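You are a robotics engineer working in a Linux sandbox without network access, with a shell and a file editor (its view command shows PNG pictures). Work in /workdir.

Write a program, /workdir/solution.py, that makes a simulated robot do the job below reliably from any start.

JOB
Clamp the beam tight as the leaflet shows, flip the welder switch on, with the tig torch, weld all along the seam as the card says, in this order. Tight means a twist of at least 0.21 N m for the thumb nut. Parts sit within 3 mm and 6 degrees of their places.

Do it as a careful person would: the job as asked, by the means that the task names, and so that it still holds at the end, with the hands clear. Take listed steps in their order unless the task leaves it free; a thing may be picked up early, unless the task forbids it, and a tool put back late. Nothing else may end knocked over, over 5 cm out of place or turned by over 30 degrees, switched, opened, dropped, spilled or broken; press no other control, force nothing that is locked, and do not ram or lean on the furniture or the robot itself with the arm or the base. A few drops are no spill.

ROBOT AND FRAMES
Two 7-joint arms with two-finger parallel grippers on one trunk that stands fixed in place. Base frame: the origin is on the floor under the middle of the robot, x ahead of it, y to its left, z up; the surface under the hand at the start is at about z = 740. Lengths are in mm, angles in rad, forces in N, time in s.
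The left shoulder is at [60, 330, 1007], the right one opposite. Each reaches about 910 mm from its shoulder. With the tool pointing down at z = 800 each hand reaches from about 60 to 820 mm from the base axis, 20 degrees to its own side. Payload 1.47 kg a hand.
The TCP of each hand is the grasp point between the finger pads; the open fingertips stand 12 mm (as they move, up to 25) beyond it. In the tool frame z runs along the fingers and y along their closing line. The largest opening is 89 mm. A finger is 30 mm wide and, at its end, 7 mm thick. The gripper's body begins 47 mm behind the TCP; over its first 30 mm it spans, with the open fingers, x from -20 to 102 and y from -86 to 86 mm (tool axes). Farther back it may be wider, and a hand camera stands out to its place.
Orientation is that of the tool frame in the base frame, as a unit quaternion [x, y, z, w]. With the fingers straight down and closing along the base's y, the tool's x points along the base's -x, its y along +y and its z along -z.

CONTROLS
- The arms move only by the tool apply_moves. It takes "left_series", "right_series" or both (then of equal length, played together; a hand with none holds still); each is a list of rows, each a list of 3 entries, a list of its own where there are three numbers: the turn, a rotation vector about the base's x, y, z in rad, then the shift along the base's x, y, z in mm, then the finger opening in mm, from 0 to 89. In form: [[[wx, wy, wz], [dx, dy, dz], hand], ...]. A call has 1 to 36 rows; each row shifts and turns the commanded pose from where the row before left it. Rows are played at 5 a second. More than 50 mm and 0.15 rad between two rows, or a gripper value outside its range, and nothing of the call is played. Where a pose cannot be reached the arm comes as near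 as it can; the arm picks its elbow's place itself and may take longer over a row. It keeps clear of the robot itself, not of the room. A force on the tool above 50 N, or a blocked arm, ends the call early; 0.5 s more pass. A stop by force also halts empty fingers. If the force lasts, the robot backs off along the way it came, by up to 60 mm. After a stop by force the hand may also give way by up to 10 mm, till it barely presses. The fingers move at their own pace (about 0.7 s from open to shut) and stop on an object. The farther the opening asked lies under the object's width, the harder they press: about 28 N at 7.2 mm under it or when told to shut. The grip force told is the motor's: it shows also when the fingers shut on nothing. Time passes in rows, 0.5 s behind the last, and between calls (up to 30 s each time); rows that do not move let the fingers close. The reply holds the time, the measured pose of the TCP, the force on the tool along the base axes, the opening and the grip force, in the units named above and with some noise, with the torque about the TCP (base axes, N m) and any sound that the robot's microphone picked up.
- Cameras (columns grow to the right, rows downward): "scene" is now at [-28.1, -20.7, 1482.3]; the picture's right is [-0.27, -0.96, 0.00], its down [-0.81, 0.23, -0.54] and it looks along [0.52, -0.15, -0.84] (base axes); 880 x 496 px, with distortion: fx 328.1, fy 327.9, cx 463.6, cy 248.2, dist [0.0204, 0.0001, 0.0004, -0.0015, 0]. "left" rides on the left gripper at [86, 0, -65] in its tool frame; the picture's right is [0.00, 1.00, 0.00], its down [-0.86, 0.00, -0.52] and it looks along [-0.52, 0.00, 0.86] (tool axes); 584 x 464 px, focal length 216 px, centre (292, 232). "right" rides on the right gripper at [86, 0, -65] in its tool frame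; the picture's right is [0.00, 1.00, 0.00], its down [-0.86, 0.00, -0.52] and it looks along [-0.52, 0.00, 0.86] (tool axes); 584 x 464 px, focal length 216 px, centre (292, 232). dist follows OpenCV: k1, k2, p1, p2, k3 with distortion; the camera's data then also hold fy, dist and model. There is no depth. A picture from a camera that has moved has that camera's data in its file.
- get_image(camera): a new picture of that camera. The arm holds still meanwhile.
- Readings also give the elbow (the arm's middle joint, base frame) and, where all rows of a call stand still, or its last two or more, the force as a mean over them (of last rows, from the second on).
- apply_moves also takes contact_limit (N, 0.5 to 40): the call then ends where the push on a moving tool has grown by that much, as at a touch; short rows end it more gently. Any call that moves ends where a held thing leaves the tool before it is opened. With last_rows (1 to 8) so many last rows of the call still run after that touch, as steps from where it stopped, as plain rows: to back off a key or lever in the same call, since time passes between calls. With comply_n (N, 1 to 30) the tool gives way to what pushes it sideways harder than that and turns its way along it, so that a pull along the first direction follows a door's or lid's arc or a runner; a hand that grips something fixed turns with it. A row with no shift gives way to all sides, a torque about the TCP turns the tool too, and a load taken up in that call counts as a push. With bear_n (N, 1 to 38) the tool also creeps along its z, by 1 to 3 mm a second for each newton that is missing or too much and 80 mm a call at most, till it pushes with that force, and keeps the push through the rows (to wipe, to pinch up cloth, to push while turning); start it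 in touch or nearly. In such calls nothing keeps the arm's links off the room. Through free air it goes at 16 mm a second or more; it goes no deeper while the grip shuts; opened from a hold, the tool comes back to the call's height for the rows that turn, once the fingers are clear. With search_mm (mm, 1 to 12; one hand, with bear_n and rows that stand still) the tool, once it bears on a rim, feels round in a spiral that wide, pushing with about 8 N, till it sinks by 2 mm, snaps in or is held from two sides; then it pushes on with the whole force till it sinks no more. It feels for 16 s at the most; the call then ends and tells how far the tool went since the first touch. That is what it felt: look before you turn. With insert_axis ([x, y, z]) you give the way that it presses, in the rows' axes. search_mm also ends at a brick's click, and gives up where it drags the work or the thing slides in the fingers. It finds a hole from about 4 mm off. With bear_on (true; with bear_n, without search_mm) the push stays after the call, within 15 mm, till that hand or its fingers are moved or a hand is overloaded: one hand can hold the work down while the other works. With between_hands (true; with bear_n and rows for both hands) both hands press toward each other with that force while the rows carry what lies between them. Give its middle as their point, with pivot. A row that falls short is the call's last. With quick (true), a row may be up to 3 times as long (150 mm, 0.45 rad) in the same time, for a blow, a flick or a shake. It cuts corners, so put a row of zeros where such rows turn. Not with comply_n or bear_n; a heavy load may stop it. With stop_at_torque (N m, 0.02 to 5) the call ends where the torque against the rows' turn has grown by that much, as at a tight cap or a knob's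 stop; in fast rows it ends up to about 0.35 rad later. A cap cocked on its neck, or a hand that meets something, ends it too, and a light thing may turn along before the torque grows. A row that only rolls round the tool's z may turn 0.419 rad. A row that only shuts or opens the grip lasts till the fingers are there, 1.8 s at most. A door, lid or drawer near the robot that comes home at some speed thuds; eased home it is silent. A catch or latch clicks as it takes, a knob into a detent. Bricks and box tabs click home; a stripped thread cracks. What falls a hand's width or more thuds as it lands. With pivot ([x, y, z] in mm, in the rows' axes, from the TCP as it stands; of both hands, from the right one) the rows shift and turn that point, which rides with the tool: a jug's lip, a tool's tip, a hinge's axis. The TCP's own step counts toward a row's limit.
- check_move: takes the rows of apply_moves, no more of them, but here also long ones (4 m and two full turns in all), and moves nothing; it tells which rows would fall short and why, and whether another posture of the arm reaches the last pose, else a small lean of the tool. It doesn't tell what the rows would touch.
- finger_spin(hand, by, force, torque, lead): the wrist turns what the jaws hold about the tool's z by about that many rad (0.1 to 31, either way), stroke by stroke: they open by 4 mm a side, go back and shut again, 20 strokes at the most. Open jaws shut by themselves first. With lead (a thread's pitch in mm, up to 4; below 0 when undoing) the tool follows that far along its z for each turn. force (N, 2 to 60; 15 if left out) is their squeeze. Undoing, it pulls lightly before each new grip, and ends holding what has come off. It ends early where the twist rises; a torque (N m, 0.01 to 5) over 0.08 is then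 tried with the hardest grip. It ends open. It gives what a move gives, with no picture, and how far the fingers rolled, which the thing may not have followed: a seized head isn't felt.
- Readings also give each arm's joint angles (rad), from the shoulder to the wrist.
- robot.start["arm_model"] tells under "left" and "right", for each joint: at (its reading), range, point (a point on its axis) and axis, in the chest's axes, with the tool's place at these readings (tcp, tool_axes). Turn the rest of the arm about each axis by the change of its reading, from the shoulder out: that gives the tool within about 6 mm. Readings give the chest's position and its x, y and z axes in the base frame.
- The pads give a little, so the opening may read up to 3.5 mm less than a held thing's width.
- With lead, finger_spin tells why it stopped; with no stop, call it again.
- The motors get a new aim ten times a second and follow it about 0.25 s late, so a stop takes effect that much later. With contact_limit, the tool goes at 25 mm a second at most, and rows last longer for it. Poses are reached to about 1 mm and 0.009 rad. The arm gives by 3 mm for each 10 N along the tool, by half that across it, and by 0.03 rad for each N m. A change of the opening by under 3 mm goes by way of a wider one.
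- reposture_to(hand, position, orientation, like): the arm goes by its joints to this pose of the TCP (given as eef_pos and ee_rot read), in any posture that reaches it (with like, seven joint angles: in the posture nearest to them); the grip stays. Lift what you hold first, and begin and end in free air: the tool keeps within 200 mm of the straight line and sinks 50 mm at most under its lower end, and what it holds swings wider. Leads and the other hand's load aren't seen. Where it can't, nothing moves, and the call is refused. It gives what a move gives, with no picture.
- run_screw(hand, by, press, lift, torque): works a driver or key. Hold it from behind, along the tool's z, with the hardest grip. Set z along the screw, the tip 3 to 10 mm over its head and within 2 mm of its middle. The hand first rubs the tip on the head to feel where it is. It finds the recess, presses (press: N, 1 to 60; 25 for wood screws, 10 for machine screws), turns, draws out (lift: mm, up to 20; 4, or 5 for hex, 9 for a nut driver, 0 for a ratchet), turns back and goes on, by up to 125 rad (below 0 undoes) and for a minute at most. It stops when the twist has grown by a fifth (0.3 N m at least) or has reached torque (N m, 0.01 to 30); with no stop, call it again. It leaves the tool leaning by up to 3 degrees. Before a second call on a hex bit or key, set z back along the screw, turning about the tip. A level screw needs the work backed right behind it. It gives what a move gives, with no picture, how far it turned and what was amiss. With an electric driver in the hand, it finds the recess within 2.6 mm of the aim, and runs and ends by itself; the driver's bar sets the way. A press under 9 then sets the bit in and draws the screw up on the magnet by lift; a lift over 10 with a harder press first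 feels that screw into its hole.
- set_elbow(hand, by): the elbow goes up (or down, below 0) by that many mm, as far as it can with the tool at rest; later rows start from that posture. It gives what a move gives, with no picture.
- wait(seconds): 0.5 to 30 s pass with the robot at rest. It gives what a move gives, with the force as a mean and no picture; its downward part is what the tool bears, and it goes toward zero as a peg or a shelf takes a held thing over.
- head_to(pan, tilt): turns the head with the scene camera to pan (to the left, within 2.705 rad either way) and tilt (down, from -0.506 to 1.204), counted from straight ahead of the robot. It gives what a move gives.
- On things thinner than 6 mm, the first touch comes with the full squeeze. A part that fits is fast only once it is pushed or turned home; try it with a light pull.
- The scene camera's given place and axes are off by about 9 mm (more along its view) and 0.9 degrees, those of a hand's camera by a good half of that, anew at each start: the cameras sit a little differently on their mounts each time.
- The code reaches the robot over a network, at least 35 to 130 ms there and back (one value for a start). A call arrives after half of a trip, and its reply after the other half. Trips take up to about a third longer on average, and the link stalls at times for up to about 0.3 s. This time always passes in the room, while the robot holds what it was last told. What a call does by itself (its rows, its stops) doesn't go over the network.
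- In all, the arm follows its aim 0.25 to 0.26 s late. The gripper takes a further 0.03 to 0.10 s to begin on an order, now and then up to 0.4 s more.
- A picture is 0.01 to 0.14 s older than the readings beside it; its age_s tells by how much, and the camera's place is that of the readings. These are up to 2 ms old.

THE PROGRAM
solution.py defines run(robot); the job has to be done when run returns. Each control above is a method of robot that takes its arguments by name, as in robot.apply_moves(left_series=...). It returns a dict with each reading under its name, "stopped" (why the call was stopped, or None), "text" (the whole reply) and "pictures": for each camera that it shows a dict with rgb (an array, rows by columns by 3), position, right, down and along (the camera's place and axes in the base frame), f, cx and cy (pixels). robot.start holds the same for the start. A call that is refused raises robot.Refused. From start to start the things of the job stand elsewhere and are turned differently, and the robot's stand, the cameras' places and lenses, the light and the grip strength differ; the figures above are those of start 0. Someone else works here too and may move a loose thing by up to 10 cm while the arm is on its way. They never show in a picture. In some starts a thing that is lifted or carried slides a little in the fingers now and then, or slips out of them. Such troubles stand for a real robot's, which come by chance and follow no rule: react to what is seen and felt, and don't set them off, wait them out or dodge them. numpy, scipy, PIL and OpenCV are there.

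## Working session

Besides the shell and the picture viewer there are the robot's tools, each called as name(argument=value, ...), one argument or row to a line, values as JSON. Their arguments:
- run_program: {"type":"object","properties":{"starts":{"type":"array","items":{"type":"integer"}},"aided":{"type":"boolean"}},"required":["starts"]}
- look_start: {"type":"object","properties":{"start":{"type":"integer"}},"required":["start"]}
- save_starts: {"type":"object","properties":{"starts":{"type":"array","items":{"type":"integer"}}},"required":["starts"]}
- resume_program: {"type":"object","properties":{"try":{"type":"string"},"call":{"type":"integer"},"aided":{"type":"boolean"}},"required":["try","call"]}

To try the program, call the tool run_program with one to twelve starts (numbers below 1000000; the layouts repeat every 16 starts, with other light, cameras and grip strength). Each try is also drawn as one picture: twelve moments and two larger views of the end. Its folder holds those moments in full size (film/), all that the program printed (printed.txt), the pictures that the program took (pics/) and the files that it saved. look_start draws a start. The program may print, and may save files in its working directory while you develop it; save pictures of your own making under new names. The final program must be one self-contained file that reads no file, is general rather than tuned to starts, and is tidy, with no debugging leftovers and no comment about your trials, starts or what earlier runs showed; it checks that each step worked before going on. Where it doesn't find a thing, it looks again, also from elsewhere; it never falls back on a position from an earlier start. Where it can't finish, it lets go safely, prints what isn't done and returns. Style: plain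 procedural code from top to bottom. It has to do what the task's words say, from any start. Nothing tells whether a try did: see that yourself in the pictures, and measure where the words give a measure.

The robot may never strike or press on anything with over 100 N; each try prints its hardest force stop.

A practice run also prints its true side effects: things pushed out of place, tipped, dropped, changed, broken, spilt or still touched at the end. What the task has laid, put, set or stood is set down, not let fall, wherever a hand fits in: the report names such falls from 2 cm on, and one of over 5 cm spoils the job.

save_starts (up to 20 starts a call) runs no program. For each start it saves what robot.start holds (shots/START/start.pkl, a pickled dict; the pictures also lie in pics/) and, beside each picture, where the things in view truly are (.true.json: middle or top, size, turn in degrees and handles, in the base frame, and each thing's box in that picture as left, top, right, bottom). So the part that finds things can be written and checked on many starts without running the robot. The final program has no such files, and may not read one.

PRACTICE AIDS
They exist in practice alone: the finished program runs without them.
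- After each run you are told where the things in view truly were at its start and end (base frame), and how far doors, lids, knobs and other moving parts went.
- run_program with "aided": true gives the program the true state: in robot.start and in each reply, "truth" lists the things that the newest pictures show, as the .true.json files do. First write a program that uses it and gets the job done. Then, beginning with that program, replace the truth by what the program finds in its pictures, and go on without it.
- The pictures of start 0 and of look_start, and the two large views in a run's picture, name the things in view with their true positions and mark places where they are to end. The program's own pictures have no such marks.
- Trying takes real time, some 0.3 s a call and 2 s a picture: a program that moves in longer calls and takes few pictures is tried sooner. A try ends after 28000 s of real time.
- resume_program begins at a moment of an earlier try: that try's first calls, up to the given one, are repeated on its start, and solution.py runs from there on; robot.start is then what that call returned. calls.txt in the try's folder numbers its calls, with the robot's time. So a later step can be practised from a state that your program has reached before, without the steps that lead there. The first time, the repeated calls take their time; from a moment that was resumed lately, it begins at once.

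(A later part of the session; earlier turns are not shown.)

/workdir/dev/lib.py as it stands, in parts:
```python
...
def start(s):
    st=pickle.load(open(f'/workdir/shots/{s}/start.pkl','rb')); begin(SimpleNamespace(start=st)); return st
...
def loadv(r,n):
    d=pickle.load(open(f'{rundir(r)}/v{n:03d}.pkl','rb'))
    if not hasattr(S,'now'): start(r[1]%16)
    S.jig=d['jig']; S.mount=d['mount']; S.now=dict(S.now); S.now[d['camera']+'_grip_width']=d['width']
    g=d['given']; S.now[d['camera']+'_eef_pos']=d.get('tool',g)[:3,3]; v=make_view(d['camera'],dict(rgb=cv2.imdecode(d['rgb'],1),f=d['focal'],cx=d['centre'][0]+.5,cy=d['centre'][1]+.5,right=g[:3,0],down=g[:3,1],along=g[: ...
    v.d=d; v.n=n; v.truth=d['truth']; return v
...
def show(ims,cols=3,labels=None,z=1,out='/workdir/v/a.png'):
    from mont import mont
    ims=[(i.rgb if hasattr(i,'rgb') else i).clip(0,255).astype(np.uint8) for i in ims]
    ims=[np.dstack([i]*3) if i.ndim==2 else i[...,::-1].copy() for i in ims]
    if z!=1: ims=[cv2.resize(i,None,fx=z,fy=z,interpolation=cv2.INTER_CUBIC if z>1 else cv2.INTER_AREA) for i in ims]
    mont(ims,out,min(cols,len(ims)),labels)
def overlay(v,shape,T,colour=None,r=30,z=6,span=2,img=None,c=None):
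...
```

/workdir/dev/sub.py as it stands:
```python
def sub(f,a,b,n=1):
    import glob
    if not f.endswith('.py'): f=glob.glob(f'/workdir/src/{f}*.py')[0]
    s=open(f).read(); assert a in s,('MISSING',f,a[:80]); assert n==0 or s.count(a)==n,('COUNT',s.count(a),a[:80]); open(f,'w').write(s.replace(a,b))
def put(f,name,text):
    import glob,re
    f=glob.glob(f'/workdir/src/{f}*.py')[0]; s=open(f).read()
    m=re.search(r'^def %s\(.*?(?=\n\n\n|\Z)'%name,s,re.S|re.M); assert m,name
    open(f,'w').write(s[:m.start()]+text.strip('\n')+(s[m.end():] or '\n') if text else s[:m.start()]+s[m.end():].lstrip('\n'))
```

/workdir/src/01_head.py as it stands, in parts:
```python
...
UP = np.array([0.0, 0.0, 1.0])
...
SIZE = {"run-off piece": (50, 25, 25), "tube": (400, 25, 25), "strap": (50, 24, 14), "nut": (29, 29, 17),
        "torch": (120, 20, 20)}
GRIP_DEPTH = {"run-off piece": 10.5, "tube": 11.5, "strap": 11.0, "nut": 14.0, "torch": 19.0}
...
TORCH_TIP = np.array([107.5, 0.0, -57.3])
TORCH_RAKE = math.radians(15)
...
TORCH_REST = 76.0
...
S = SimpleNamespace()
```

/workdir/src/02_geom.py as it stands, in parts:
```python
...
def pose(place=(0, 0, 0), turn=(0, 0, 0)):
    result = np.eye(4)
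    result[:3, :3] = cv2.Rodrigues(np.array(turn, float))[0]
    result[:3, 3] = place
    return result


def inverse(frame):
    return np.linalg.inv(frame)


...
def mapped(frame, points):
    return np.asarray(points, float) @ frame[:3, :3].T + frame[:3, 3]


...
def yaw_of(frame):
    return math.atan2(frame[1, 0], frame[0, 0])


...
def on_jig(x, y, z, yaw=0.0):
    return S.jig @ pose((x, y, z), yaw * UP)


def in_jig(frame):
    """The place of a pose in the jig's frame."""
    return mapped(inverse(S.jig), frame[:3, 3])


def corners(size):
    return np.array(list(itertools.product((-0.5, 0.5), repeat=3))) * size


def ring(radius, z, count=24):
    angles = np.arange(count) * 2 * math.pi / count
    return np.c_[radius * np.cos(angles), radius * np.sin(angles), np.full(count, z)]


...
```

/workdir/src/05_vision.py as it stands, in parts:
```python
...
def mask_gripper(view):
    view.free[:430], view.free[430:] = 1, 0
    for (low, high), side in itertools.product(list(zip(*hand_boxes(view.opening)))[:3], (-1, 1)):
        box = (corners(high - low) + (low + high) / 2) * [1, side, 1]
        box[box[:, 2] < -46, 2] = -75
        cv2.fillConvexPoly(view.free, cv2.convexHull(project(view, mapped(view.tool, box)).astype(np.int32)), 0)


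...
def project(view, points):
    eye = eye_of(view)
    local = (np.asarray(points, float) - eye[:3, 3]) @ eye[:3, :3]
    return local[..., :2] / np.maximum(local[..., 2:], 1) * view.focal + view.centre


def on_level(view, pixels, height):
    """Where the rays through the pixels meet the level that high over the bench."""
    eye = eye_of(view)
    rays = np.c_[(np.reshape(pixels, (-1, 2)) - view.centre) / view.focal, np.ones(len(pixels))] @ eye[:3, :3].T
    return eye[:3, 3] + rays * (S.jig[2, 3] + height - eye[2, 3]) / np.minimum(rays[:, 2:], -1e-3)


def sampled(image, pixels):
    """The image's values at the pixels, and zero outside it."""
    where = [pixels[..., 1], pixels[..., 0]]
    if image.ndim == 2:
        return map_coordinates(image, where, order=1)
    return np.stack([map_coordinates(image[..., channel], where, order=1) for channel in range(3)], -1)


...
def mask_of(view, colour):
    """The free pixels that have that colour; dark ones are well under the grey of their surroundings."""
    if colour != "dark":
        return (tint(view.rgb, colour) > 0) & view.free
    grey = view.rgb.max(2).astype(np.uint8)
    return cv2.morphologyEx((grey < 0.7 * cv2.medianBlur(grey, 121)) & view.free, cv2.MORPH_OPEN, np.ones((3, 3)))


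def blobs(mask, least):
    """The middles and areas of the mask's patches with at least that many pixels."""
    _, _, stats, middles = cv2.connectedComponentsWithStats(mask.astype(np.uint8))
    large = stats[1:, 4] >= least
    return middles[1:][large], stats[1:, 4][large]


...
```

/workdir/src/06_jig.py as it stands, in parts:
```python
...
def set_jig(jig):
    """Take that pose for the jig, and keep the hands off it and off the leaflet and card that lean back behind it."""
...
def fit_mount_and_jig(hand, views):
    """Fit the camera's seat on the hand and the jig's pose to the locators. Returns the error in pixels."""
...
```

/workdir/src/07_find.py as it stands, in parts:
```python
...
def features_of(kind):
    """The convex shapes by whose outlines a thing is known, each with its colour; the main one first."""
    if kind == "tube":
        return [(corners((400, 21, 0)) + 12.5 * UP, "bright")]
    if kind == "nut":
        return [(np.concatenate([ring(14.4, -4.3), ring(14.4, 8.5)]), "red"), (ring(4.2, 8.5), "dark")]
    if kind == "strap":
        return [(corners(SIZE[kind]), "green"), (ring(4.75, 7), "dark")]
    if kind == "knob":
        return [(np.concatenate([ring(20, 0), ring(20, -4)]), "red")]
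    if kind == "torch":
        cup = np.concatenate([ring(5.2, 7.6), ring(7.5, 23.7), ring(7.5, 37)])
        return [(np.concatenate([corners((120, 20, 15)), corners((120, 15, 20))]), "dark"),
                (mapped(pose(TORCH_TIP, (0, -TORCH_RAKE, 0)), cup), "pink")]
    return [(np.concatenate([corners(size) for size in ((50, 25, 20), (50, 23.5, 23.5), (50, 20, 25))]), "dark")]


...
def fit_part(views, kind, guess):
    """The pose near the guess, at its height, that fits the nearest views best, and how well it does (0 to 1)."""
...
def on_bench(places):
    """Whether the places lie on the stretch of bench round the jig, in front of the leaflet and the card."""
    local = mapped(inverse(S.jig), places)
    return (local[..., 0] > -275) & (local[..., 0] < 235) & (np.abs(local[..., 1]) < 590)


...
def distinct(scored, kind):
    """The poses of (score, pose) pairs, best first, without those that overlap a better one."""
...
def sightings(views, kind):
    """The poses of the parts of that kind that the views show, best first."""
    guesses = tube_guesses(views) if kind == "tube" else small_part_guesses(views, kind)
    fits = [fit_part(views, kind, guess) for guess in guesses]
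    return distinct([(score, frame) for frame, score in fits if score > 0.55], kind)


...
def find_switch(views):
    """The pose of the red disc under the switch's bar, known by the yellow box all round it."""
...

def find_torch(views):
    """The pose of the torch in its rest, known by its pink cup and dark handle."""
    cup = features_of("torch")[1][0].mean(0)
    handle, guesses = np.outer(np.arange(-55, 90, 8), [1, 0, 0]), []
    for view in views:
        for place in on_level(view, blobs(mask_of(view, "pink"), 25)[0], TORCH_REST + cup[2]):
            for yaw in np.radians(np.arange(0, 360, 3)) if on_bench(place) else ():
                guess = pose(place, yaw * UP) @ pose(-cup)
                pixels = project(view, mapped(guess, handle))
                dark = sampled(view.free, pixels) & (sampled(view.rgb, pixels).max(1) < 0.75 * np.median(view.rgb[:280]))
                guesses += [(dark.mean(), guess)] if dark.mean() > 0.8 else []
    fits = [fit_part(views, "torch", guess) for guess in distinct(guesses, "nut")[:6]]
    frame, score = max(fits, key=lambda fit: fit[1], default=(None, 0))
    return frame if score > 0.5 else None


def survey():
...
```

View /workdir/v/a.png

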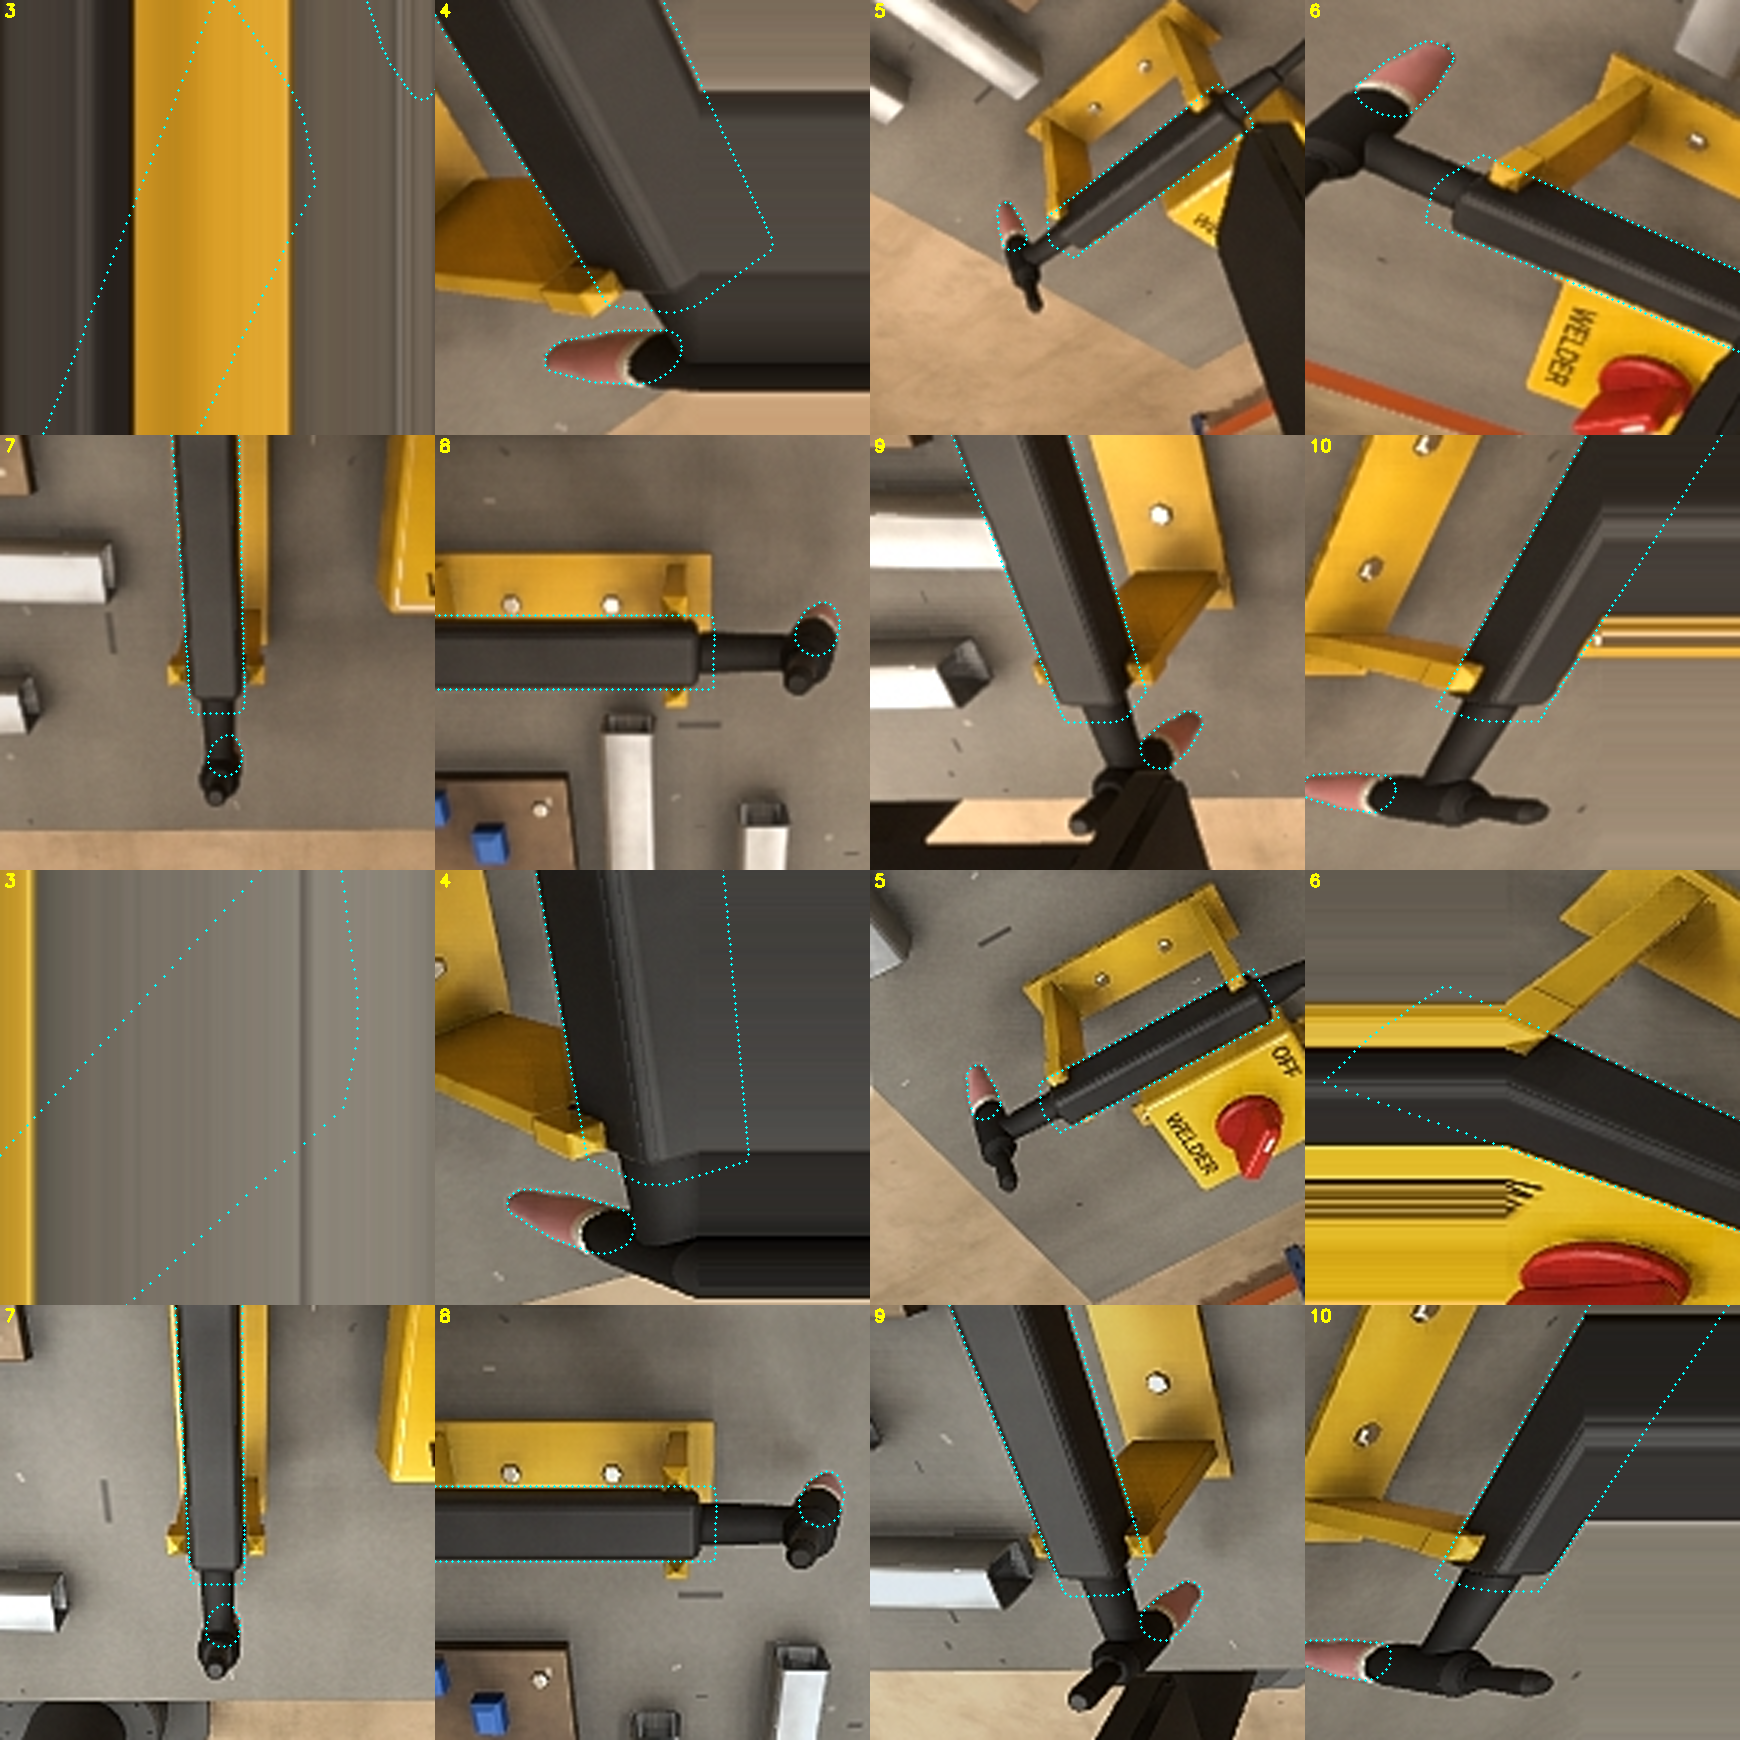

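```bash
cd /workdir/dev && python3 - <<'E'
from sub import *
sub('07','ring(7.5, 23.7), ring(7.5, 37)])','ring(7.5, 23.7), ring(7.5, 31)])')
sub('07','corners((120, 20, 15)), corners((120, 15, 20))','corners((110, 20, 15)), corners((110, 15, 20))')
sub('01','"torch": (120, 20, 20)','"torch": (110, 20, 20)')
put('07','find_torch','''
def find_torch(views):
    """The pose of the torch in its rest, known by its pink cup and the dark handle that leads away from it."""
    cup = features_of("torch")[1][0].mean(0)
    handle, guesses = np.outer(np.arange(-50, 90, 8), [1, 0, 0]), []
    for view in views:
        places = on_level(view, blobs(mask_of(view, "pink"), 25)[0], TORCH_REST + cup[2])
        darkness = (np.median(view.rgb[:280]) - view.rgb.max(2)).clip(0, 40) * view.free
        for place in places[on_bench(places)]:
            options = [pose(place, yaw * UP) @ pose(-cup) for yaw in np.radians(np.arange(0, 360, 2))]
            scores = [sampled(darkness, project(view, mapped(option, handle))).mean() for option in options]
            guesses.append((max(scores), options[np.argmax(scores)]))
    fits = [fit_part(views, "torch", guess) for guess in distinct(guesses, "nut")[:6]]
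    frame, score = max(fits, key=lambda fit: fit[1], default=(None, 0))
    return frame if score > 0.5 else None
''')
E
cat > tsw.py <<'E'
from lib import *
ims=[];lab=[]
for s in (0,1,8,10,11,12):
    st=start(s); V={n:loadv((11,s),n) for n in range(3,11)}
    fit_mount_and_jig('right',[V[n] for n in [3,4,5,6,7,8,10]]); [mask_gripper(v) for v in V.values()]
    for ns in ((3,4,7,8,10),(9,),(5,),(3,4,5,9)):
        vs=[V[n] for n in ns]; t=time.time()
        k=find_switch(vs); T=find_torch(vs)
        print(s,ns,k if k is None else (in_jig(k),round(fit_part(vs,'knob',k)[1],2)),T if T is None else (in_jig(T),np.degrees(yaw_of(T)).round(1),round(fit_part(vs,'torch',T)[1],2)),'%.1f'%(time.time()-t))
    if s in (0,12):
      T=on_jig(-78,-325,76,np.pi); K=on_jig(-65,-440,48)
      for n in (5,6,9,10):
        v=V[n]; f=features_of('torch')[1]
        ims+=[overlay(v,f[0],T,'pink',r=26,z=8,c=project(v,mapped(T,f[0].mean(0))))]; lab+=[str(n)]
      for n in (5,7,8,9):
        v=V[n]; f=features_of('knob')[0]
        ims+=[overlay(v,f[0],K,'red',r=42,z=5)]; lab+=[str(n)]
show(ims,4,lab)
E
python3 tsw.py
```

```text
0 (3, 4, 7, 8, 10) (array([ -65.12, -439.3 ,   48.  ]), np.float64(0.87)) (array([ -77.98, -324.76,   76.  ]), np.float64(179.9), np.float64(0.8)) 0.4
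0 (9,) (array([ -64.4 , -439.89,   48.  ]), np.float64(0.9)) (array([ -75.8 , -324.91,   76.  ]), np.float64(179.8), np.float64(0.73)) 0.1
0 (5,) None (array([ -76.53, -324.93,   76.  ]), np.float64(179.6), np.float64(0.83)) 0.0
0 (3, 4, 5, 9) (array([ -64.4 , -439.89,   48.  ]), np.float64(0.9)) None 0.2
1 (3, 4, 7, 8, 10) (array([ -64.94, -439.32,   48.  ]), np.float64(0.86)) None 0.4
1 (9,) (array([ -64.58, -439.66,   48.  ]), np.float64(0.9)) (array([-194.74, -421.44,   76.  ]), np.float64(89.8), np.float64(0.82)) 0.1
1 (5,) (array([ -64.64, -438.73,   48.  ]), np.float64(0.76)) None 0.1
1 (3, 4, 5, 9) (array([ -64.58, -439.52,   48.  ]), np.float64(0.86)) None 0.3
8 (3, 4, 7, 8, 10) (array([ -65.42, -439.21,   48.  ]), np.float64(0.87)) (array([ -77. , -324.5,   76. ]), np.float64(180.0), np.float64(0.7)) 0.4
8 (9,) (array([ -64.96, -440.19,   48.  ]), np.float64(0.87)) (array([ -76.16, -325.05,   76.  ]), np.float64(-179.8), np.float64(0.75)) 0.1
8 (5,) (array([ -63.83, -436.27,   48.  ]), np.float64(0.9)) (array([ -75.77, -324.68,   76.  ]), np.float64(179.5), np.float64(0.66)) 0.1
8 (3, 4, 5, 9) (array([ -64.94, -440.14,   48.  ]), np.float64(0.77)) (array([ -76.88, -324.7 ,   76.  ]), np.float64(-179.7), np.float64(0.69)) 0.3
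10 (3, 4, 7, 8, 10) (array([ -65.13, -439.26,   48.  ]), np.float64(0.85)) (array([ -78.33, -325.08,   76.  ]), np.float64(-179.7), np.float64(0.78)) 0.4
10 (9,) (array([ -64.48, -439.68,   48.  ]), np.float64(0.91)) (array([ -75.84, -324.33,   76.  ]), np.float64(179.9), np.float64(0.78)) 0.1
10 (5,) (array([ -65.15, -440.17,   48.  ]), np.float64(0.82)) (array([ -76.68, -325.9 ,   76.  ]), np.float64(179.8), np.float64(0.85)) 0.1
10 (3, 4, 5, 9) (array([ -64.5 , -439.69,   48.  ]), np.float64(0.88)) (array([ -76.54, -325.06,   76.  ]), np.float64(180.0), np.float64(0.66)) 0.3
11 (3, 4, 7, 8, 10) (array([ -65.09, -439.35,   48.  ]), np.float64(0.86)) (array([ -77.44, -324.93,   76.  ]), np.float64(179.9), np.float64(0.77)) 0.4
11 (9,) (array([ -64.28, -439.81,   48.  ]), np.float64(0.89)) None 0.1
11 (5,) (array([ -64.28, -436.99,   48.  ]), np.float64(0.83)) (array([ -76.11, -324.52,   76.  ]), np.float64(179.6), np.float64(0.86)) 0.1
11 (3, 4, 5, 9) (array([ -64.29, -439.79,   48.  ]), np.float64(0.86)) (array([ -76.58, -324.87,   76.  ]), np.float64(180.0), np.float64(0.76)) 0.3
12 (3, 4, 7, 8, 10) (array([ -64.93, -439.25,   48.  ]), np.float64(0.87)) (array([ -77.21, -324.75,   76.  ]), np.float64(180.0), np.float64(0.77)) 0.4
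12 (9,) (array([ -64.26, -439.55,   48.  ]), np.float64(0.9)) (array([ -75.71, -324.43,   76.  ]), np.float64(-180.0), np.float64(0.8)) 0.1
12 (5,) (array([ -64.5 , -438.23,   48.  ]), np.float64(0.81)) (array([ -76.91, -325.  ,   76.  ]), np.float64(179.8), np.float64(0.81)) 0.1
12 (3, 4, 5, 9) (array([ -64.27, -439.52,   48.  ]), np.float64(0.87)) (array([ -76.82, -324.58,   76.  ]), np.float64(-180.0), np.float64(0.75)) 0.3
```

View /workdir/v/a.png

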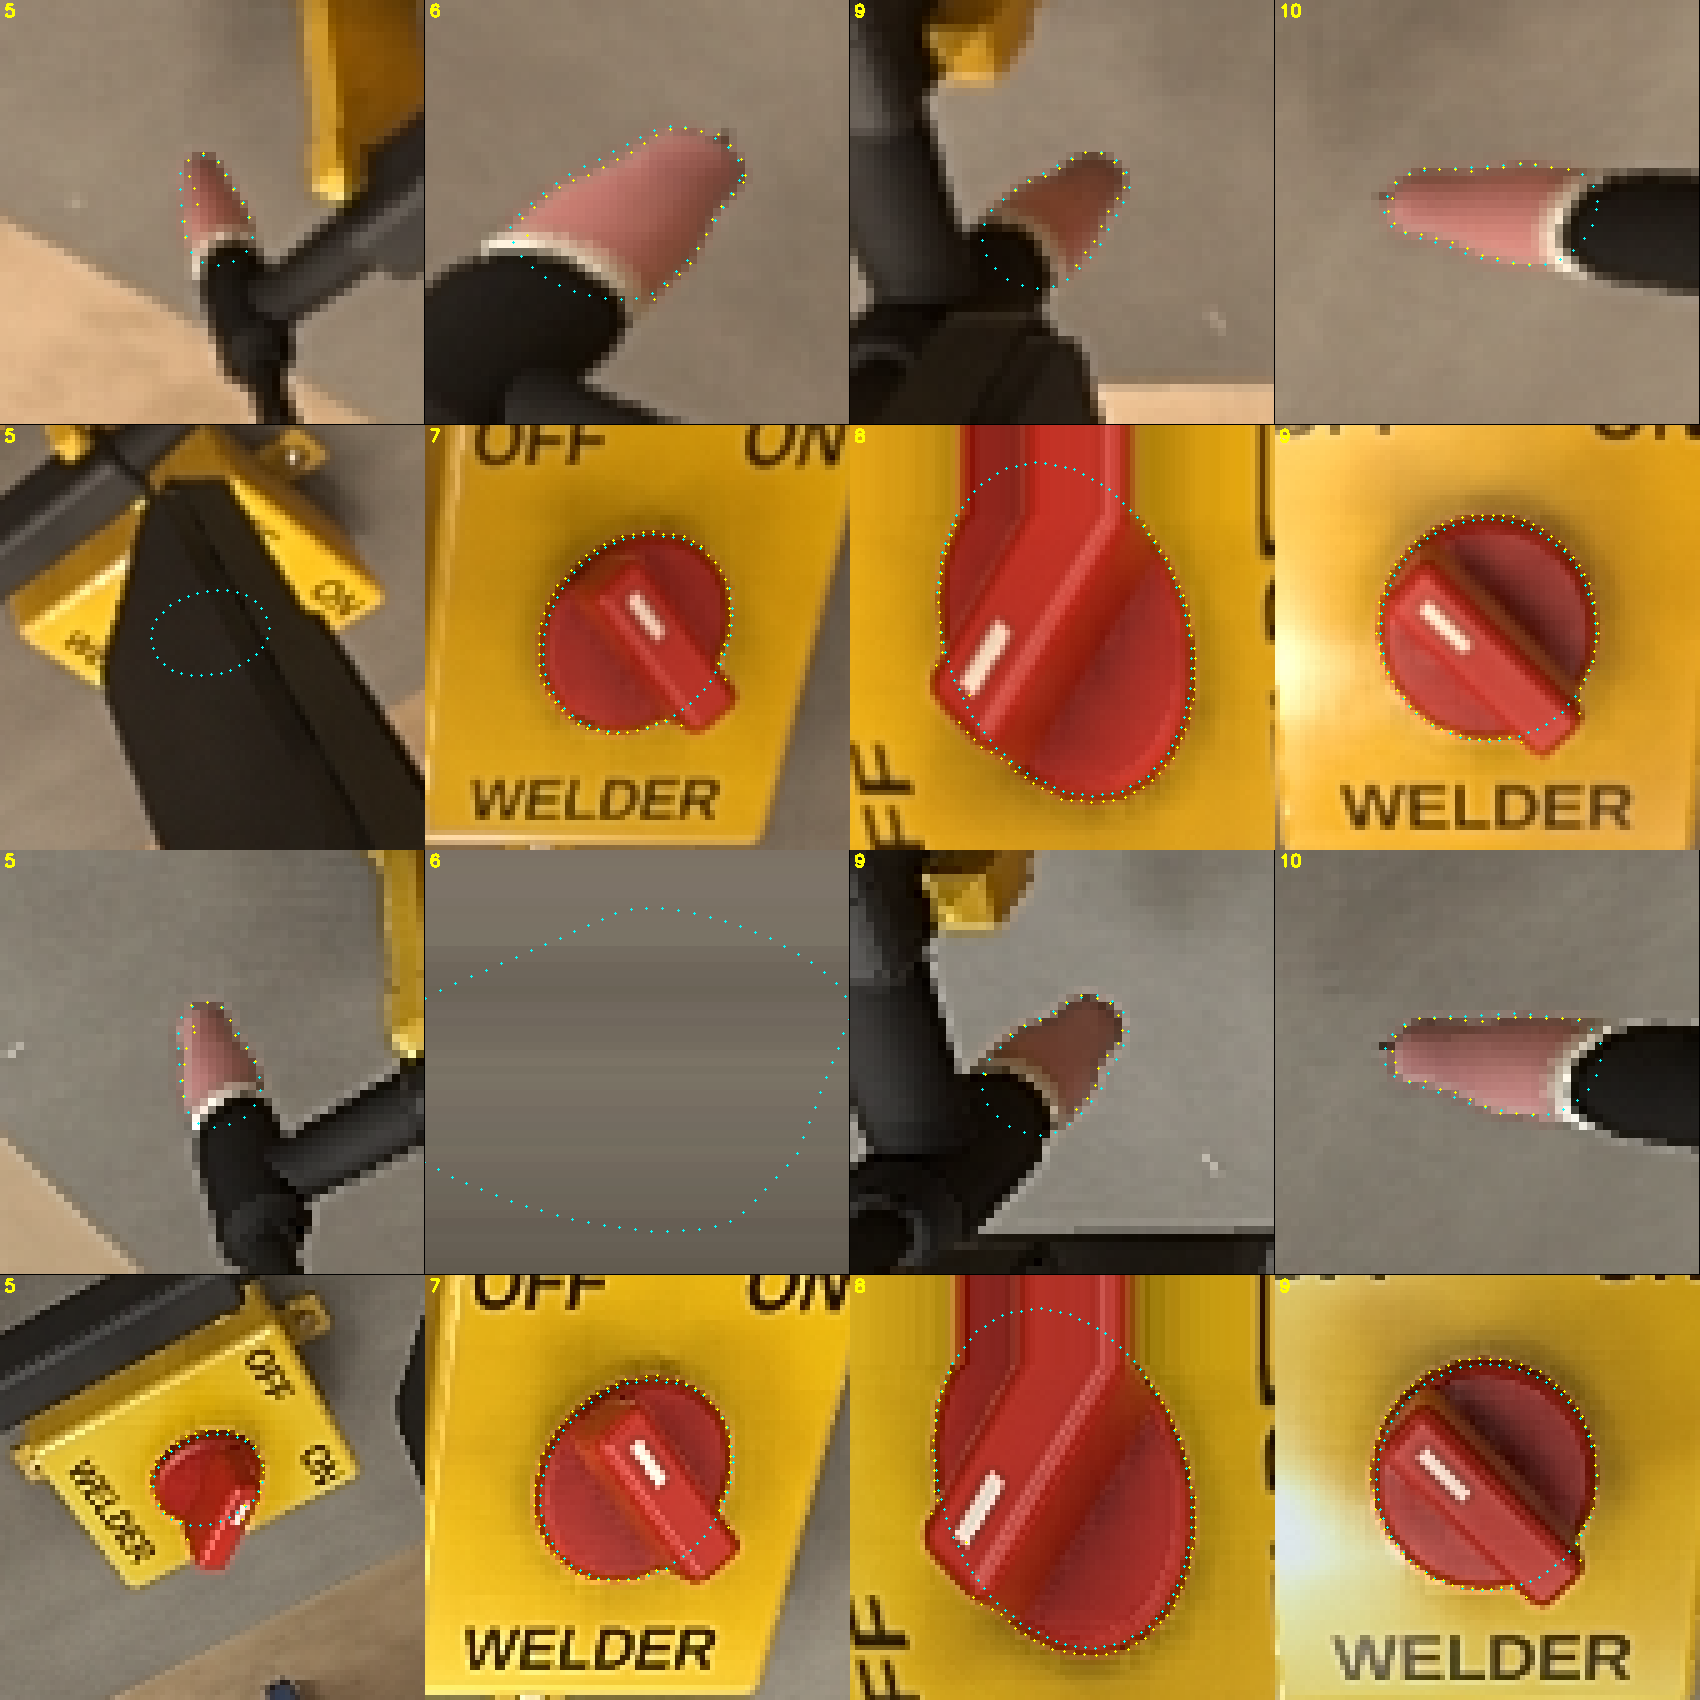

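```bash
cd /workdir/dev && python3 - <<'E'
from sub import *
sub('07','ring(7.5, 23.7), ring(7.5, 31)])','ring(7.5, 23.7), ring(7.5, 70)])')
sub('07','ring(20, 0), ring(20, -4)','ring(20, 0), ring(20, -8)')
put('07','find_torch','''
def find_torch(views):
    """The pose of the torch, known by its pink cup and the dark handle that leads from it over the yellow rest."""
    cup = mapped(pose(TORCH_TIP, (0, -TORCH_RAKE, 0)), 17 * UP)
    handle, guesses = np.outer(np.arange(-48, 49, 4), [1, 0, 0]), []
    for view in views:
        places = on_level(view, blobs(mask_of(view, "pink"), 25)[0], TORCH_REST + cup[2])
        dark = cv2.blur((view.rgb.max(2) < 0.8 * np.median(view.rgb[:280].max(2))) * 1.0 * view.free, (15, 15))
        yellow = cv2.blur(1.0 * mask_of(view, "yellow"), (15, 15))
        for place in places[on_bench(places)]:
            options = [pose(place, yaw * UP) @ pose(-cup) for yaw in np.radians(np.arange(360))]
            lines = np.array([mapped(option, handle) for option in options])
            scores = sampled(dark, project(view, lines)).mean(1) * sampled(yellow, project(view, lines - 73 * UP)).mean(1)
            if scores.max() > 0.15:
                guesses.append((scores.max(), options[scores.argmax()]))
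    fits = [fit_part(views, "torch", guess) for _, guess in guesses]
    frame, score = max(fits, key=lambda fit: fit[1], default=(None, 0))
    return frame if score > 0.55 else None
''')
sub('07','guesses.append((scores.max(), options[scores.argmax()]))','guesses.append(options[scores.argmax()])')
sub('07','for _, guess in guesses]','for guess in guesses]')
E
cat > tsw.py <<'E'
from lib import *
for s in (0,1,8,10,11,12):
    st=start(s); V={n:loadv((11,s),n) for n in range(3,11)}
    fit_mount_and_jig('right',[V[n] for n in [3,4,5,6,7,8,10]]); [mask_gripper(v) for v in V.values()]
    for ns in ((3,4,7,8,10),(9,),(5,),(3,4,5,9)):
        vs=[V[n] for n in ns]; t=time.time()
        k=find_switch(vs); T=find_torch(vs)
        print(s,ns,k if k is None else '%s %.2f'%(in_jig(k)[:2],fit_part(vs,'knob',k)[1]),T if T is None else '%s %.1f %.2f'%(in_jig(T)[:2],np.degrees(yaw_of(T)),fit_part(vs,'torch',T)[1]),'%.1f'%(time.time()-t))
ims=[]
for s in (0,12):
    st=start(s); V={n:loadv((11,s),n) for n in (15,16,7,9)}
    set_jig(S.jig)
    for n,v in V.items():
        im=v.rgb.astype(np.uint8).copy()
        P=S.fixtures['jig']; P=P[mapped(inverse(S.jig),P)[:,0]>150]
        P=np.r_[P,corners((96,84,44))+on_jig(-65,-440,22)[:3,3]]
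        for p in project(v,P): cv2.circle(im,tuple(p.astype(int).tolist()),1 if n<10 else 0,(255,0,255),-1)
        ims.append(im)
show(ims,3)
E
python3 tsw.py
```

```text
0 (3, 4, 7, 8, 10) [ -64.93 -439.73] 0.87 [ -78.02 -324.76] 179.9 0.79 0.4
0 (9,) [ -64.7 -439.9] 0.89 None 0.1
0 (5,) None [ -77.08 -324.94] 179.7 0.81 0.1
0 (3, 4, 5, 9) [ -64.7 -439.9] 0.89 [ -76.97 -324.79] -180.0 0.78 0.3
1 (3, 4, 7, 8, 10) [ -64.88 -439.89] 0.71 [ -77.6  -324.81] 179.9 0.78 0.5
1 (9,) [ -64.96 -439.68] 0.90 None 0.1
1 (5,) [ -65.57 -443.36] 0.84 [ -75.79 -325.42] 179.9 0.93 0.1
1 (3, 4, 5, 9) [ -64.95 -439.77] 0.64 [ -76.41 -324.64] 180.0 0.71 0.4
8 (3, 4, 7, 8, 10) [ -65.16 -439.62] 0.87 None 0.3
8 (9,) [ -65.25 -440.22] 0.87 [ -76.28 -325.05] -179.8 0.74 0.1
8 (5,) [ -65.   -439.44] 0.87 [ -76.03 -324.62] 179.8 0.73 0.1
8 (3, 4, 5, 9) [ -65.25 -440.26] 0.81 [ -76.98 -324.72] -179.8 0.68 0.3
10 (3, 4, 7, 8, 10) [ -64.98 -439.64] 0.86 [ -78.47 -324.94] -179.6 0.78 0.4
10 (9,) [ -64.88 -439.68] 0.90 [ -75.92 -324.33] 179.9 0.79 0.1
10 (5,) [ -65.74 -443.79] 0.87 [ -76.75 -325.93] 180.0 0.85 0.1
10 (3, 4, 5, 9) [ -64.88 -439.71] 0.75 [ -76.8 -325.1] 180.0 0.66 0.4
11 (3, 4, 7, 8, 10) [ -64.88 -439.79] 0.85 [ -77.8  -324.93] 180.0 0.78 0.4
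11 (9,) [ -64.63 -439.86] 0.89 None 0.1
11 (5,) [ -65.1 -441. ] 0.84 [ -76.31 -324.55] 179.7 0.85 0.1
11 (3, 4, 5, 9) [ -64.65 -439.91] 0.86 [ -76.62 -324.87] 180.0 0.76 0.4
12 (3, 4, 7, 8, 10) [ -64.74 -439.67] 0.85 [ -77.09 -324.75] 180.0 0.77 0.4
12 (9,) [ -64.6  -439.59] 0.90 None 0.1
12 (5,) [ -65.18 -442.06] 0.82 [ -77.1  -325.01] 180.0 0.81 0.1
12 (3, 4, 5, 9) [ -64.59 -439.61] 0.78 [ -76.68 -324.6 ] 180.0 0.75 0.3
```

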